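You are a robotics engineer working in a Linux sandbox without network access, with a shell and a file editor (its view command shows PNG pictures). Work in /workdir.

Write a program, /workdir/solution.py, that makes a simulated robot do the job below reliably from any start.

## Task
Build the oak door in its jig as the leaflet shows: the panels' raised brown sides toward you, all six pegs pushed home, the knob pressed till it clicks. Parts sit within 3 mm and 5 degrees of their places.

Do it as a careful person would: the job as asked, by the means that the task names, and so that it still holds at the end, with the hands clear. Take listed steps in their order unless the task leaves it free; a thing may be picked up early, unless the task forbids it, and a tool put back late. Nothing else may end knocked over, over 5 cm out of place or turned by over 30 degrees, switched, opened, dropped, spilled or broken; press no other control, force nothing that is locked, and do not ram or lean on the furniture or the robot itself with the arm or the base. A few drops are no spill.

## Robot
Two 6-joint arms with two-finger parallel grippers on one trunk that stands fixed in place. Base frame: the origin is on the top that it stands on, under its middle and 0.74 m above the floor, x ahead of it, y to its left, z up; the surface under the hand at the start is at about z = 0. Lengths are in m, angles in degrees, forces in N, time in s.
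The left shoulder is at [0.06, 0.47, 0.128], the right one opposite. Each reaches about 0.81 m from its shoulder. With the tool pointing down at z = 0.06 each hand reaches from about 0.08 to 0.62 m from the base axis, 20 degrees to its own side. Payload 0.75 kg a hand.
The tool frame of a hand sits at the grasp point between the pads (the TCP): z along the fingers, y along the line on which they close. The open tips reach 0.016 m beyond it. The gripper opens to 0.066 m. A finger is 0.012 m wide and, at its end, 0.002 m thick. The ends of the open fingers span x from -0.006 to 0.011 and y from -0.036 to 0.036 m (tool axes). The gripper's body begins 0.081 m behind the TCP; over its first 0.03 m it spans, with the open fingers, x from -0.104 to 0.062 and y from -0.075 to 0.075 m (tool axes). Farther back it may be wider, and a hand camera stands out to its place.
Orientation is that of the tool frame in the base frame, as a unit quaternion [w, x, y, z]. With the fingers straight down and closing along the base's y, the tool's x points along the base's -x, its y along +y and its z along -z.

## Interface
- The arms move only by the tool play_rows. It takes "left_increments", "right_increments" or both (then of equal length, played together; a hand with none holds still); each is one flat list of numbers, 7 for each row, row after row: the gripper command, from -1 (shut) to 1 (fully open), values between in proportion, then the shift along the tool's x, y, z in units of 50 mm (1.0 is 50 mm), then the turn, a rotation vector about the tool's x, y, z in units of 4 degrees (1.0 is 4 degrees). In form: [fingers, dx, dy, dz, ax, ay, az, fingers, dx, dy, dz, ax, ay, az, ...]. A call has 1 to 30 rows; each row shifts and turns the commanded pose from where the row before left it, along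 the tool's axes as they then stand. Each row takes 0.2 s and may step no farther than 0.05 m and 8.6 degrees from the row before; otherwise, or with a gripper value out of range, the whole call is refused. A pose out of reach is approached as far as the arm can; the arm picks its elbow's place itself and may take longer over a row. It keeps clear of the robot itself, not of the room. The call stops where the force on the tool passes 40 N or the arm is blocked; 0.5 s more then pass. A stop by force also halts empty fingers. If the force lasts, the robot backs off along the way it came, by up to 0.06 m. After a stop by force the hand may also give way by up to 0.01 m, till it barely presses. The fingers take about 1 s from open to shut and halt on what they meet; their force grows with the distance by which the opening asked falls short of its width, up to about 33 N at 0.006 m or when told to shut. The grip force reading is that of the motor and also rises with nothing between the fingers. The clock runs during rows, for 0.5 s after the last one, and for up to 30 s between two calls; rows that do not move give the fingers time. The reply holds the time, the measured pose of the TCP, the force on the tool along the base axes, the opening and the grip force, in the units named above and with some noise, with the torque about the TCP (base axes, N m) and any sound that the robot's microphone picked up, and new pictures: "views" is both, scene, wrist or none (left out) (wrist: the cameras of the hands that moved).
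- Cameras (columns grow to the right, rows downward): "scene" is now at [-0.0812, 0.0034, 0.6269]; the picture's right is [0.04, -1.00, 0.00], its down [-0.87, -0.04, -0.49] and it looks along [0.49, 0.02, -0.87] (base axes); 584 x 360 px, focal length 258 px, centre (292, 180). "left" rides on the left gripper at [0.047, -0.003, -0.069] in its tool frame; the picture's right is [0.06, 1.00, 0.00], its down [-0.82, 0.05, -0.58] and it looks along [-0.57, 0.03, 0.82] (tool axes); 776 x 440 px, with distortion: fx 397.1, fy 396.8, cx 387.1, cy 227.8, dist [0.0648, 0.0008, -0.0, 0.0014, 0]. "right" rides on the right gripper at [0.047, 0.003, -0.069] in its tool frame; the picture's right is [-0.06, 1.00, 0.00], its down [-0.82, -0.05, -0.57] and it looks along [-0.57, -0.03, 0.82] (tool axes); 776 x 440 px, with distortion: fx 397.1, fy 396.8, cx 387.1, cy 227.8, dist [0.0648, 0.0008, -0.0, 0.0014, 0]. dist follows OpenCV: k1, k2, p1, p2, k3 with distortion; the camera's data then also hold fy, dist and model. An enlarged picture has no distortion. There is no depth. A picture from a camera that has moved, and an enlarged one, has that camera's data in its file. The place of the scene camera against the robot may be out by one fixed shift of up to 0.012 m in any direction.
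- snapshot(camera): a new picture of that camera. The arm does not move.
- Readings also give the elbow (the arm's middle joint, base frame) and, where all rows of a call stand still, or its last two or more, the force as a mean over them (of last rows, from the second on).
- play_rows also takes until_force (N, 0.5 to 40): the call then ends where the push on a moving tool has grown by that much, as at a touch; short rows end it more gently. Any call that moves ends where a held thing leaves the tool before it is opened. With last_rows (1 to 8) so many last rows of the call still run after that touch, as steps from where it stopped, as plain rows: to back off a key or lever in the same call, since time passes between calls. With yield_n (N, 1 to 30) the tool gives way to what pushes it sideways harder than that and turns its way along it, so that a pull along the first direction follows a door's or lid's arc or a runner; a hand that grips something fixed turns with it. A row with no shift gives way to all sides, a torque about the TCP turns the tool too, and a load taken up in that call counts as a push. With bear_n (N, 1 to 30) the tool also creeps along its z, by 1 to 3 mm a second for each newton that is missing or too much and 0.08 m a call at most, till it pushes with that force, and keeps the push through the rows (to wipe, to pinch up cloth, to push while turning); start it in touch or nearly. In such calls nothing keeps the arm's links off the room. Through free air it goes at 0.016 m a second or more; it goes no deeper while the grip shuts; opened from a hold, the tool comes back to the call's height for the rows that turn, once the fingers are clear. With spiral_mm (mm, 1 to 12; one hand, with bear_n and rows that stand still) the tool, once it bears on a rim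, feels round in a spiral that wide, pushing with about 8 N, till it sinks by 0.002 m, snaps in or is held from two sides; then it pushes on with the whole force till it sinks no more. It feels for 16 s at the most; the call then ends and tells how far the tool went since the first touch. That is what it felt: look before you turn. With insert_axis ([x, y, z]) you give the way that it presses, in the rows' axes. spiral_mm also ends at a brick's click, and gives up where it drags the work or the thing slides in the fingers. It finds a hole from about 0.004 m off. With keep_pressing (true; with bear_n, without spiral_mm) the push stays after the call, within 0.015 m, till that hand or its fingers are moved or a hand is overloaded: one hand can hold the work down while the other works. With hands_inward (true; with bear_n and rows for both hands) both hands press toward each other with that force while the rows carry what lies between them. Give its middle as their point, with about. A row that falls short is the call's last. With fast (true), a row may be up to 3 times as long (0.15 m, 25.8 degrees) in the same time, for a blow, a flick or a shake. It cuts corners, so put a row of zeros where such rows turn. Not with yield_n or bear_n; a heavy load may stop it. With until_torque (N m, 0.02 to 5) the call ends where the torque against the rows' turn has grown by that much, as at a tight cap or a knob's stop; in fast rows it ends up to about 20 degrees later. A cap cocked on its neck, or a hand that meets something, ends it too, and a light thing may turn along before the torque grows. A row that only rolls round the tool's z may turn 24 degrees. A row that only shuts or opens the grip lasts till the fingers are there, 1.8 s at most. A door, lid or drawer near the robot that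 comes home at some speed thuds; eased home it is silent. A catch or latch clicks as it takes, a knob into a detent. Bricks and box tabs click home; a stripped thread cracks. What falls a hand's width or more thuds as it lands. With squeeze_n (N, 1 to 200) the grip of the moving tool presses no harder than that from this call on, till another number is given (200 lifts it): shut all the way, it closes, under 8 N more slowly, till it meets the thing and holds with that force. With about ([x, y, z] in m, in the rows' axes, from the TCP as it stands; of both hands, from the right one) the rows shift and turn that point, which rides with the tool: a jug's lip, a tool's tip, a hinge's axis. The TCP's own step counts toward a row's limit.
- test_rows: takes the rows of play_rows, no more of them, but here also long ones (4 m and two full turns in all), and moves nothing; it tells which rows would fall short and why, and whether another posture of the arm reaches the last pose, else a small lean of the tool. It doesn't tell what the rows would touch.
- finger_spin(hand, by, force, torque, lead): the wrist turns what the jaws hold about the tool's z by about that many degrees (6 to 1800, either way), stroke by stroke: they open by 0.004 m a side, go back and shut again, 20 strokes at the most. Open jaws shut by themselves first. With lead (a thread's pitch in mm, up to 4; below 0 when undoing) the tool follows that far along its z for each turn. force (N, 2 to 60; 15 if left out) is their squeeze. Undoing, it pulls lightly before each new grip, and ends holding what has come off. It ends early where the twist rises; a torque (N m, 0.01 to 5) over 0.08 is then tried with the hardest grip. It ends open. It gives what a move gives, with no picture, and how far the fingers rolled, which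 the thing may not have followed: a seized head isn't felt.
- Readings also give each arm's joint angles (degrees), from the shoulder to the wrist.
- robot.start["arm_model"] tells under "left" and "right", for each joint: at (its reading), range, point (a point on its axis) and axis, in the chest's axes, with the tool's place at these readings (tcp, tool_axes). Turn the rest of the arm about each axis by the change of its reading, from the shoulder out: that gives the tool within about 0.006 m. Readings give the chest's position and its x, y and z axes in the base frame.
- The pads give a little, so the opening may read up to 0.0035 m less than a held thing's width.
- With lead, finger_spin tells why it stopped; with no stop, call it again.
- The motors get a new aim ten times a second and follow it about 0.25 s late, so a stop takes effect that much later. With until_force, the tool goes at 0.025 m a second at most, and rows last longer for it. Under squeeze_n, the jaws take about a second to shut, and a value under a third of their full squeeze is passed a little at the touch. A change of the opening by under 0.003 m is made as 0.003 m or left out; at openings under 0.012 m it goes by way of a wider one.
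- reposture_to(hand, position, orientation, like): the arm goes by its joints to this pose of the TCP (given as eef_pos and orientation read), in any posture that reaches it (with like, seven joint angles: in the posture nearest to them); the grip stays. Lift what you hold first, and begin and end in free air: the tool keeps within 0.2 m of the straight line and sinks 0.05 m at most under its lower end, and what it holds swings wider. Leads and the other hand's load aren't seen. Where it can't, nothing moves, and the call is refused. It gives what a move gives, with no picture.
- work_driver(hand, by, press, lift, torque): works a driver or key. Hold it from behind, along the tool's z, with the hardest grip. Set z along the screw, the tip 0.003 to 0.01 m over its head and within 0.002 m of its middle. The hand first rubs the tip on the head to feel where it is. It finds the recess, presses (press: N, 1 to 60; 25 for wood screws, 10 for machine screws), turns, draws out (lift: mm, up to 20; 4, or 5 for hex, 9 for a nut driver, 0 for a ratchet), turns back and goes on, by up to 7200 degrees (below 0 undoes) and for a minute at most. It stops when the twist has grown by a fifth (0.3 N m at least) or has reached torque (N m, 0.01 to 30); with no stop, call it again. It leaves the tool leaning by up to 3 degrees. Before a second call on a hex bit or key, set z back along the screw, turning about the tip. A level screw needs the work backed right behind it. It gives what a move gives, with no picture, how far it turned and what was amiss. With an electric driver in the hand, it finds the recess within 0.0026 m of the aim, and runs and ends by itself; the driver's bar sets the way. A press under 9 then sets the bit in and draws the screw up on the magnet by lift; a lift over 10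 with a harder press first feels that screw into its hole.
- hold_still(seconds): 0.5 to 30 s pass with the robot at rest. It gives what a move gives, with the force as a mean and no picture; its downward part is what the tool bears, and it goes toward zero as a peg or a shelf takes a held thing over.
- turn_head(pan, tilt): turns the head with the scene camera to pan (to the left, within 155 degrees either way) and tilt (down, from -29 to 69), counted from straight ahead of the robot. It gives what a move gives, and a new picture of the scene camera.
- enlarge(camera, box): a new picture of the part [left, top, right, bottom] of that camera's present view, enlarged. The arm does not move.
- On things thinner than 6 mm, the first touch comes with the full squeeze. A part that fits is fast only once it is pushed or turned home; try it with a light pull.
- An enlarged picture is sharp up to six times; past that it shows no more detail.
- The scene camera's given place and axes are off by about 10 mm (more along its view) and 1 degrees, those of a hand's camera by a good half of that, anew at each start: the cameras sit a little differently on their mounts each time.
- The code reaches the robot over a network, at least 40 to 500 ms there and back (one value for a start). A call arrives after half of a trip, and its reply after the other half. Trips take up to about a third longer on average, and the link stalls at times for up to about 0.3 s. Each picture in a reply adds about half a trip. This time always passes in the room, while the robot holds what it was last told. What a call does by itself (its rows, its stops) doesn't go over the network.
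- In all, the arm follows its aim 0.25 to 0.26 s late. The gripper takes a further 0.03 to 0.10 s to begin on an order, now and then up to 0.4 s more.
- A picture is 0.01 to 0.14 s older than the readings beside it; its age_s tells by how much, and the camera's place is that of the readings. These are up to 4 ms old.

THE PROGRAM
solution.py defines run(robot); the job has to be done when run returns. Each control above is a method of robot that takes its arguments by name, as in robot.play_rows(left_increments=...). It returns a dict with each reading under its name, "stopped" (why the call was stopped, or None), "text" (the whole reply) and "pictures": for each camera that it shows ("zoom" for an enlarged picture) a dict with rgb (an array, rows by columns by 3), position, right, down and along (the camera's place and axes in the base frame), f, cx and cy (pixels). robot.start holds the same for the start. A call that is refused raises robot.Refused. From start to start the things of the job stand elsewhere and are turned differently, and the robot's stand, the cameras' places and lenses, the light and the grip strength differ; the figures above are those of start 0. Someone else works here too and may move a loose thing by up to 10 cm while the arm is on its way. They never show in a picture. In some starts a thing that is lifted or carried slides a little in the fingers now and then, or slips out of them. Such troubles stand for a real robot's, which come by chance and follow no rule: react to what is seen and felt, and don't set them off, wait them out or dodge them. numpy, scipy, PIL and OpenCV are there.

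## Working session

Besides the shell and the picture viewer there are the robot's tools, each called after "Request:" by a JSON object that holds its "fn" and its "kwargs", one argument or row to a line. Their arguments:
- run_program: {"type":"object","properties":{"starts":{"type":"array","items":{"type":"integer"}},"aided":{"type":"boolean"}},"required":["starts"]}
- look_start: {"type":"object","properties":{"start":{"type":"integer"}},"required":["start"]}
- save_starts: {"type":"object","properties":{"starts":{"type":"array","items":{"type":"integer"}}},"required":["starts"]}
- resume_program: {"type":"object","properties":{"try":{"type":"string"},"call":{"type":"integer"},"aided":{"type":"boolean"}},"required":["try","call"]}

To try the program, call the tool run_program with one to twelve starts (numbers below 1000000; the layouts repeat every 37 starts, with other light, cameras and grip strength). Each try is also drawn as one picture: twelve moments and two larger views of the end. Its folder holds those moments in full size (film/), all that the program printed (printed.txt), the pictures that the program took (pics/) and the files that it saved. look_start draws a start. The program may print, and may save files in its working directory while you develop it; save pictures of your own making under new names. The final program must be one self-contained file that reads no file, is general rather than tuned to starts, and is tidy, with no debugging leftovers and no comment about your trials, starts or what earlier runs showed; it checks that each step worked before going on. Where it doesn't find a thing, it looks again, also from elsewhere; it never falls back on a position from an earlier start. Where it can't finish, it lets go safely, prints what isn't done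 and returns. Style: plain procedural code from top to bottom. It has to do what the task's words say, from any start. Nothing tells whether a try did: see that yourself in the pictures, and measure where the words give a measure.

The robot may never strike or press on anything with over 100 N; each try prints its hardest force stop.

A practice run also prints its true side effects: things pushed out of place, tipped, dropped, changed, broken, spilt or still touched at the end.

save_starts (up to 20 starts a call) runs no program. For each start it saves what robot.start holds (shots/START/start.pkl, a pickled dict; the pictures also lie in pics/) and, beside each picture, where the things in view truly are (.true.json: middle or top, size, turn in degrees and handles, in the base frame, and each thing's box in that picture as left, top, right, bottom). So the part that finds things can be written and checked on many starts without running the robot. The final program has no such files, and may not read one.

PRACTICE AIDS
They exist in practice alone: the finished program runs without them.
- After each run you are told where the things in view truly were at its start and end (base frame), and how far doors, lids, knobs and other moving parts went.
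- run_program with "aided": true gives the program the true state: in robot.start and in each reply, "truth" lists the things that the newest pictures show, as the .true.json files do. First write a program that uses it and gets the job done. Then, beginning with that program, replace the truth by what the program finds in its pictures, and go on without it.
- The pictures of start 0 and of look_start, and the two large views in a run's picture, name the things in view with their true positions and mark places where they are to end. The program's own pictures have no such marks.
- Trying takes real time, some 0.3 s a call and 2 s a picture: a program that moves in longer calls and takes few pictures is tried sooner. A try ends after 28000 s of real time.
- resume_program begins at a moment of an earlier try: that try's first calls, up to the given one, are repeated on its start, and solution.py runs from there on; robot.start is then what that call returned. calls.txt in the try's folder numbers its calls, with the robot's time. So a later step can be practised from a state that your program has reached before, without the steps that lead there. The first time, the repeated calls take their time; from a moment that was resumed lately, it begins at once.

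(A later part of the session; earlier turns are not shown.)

View /workdir/v/a.png

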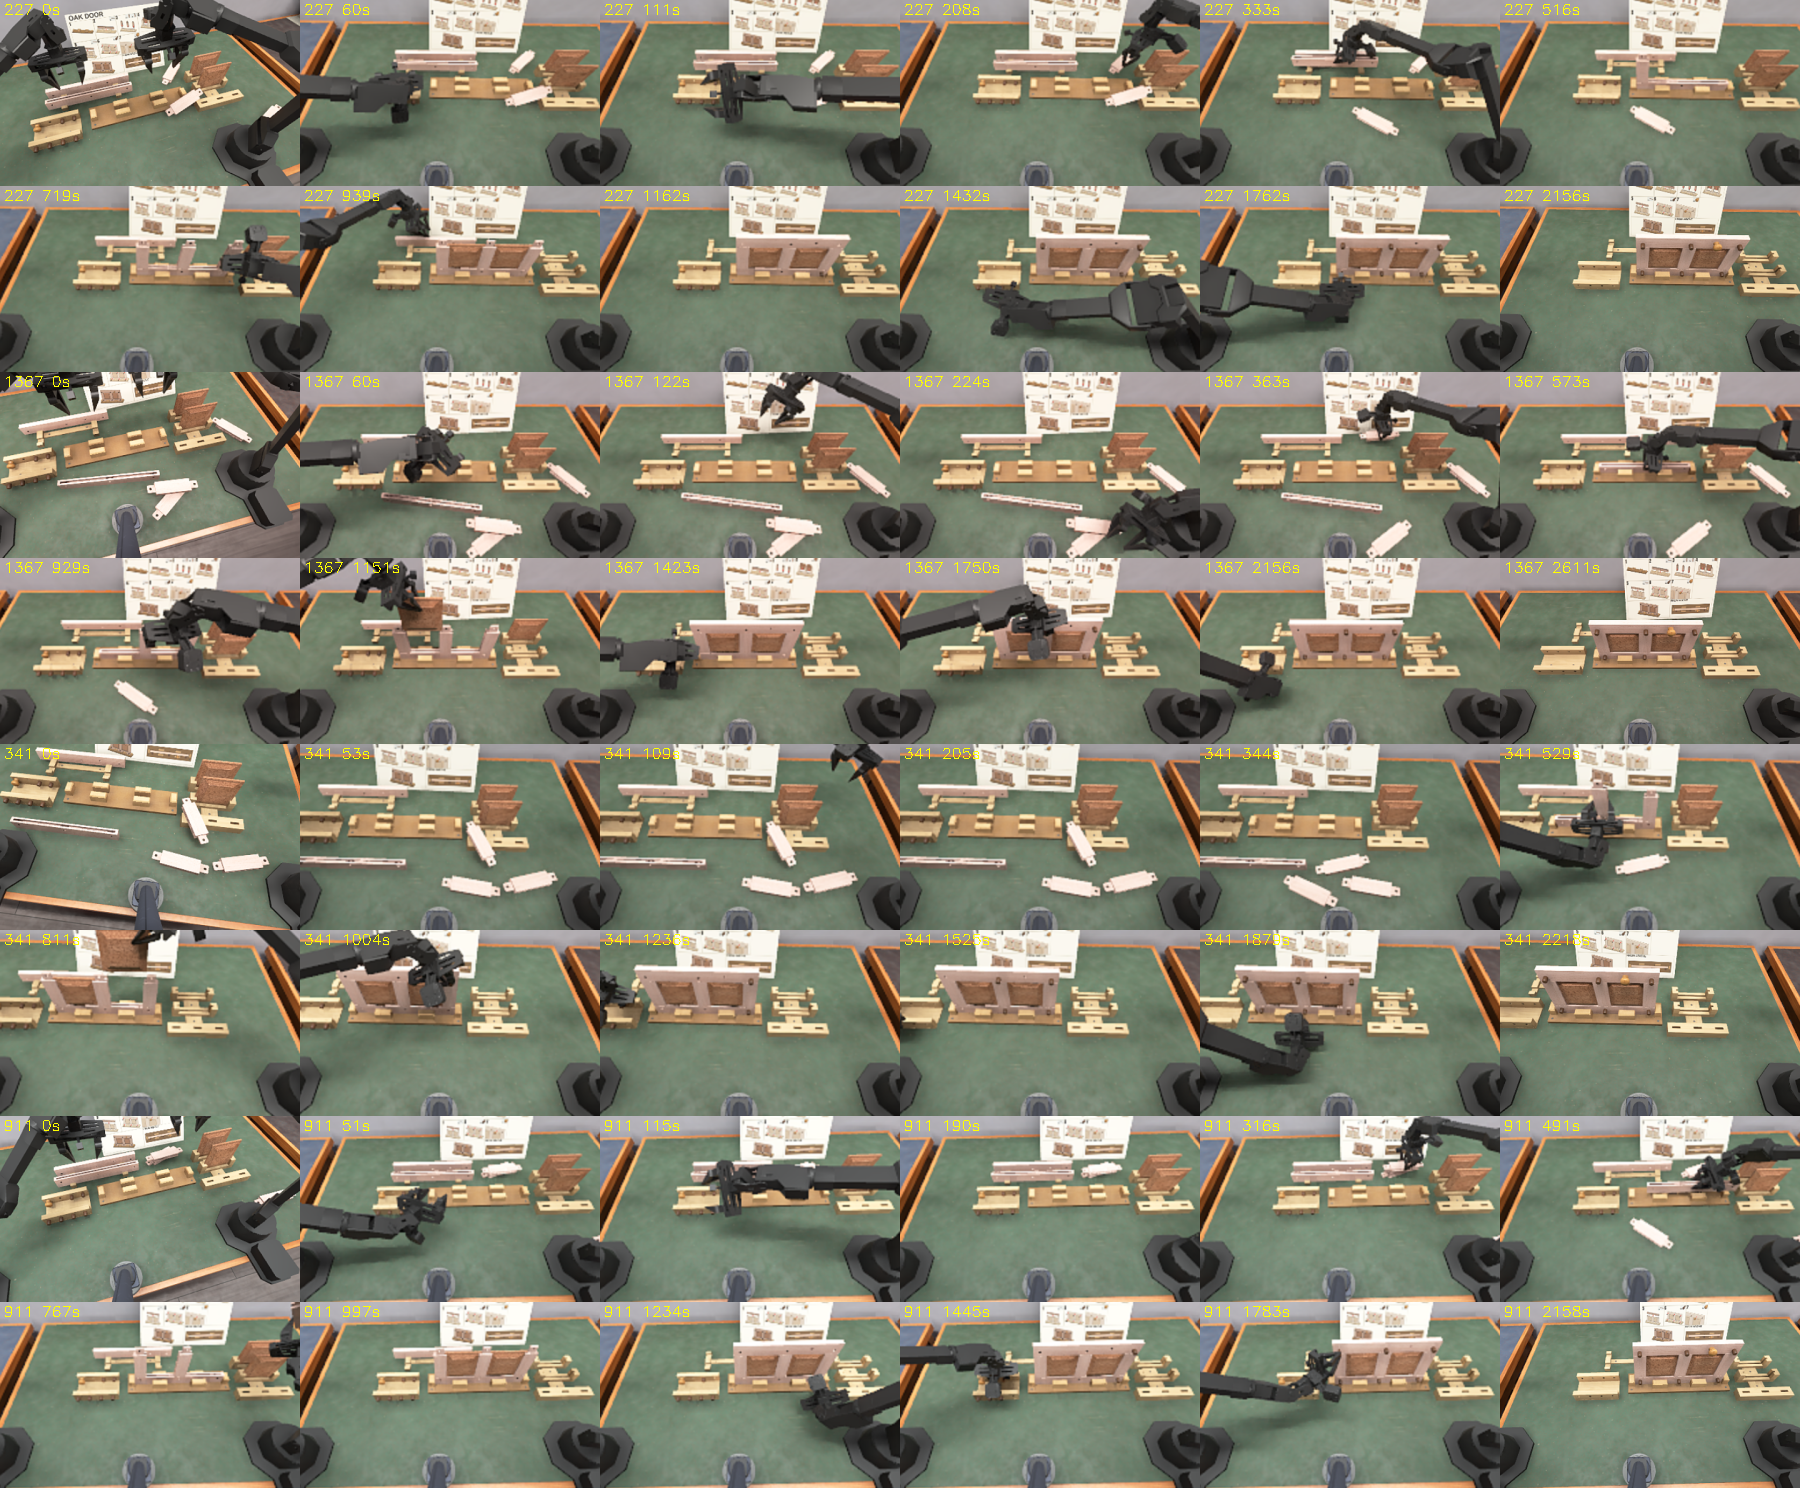

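```bash
cd /workdir; cmp solution.py runs/035_start113/solution.py && echo unchanged
```

```text
unchanged
```

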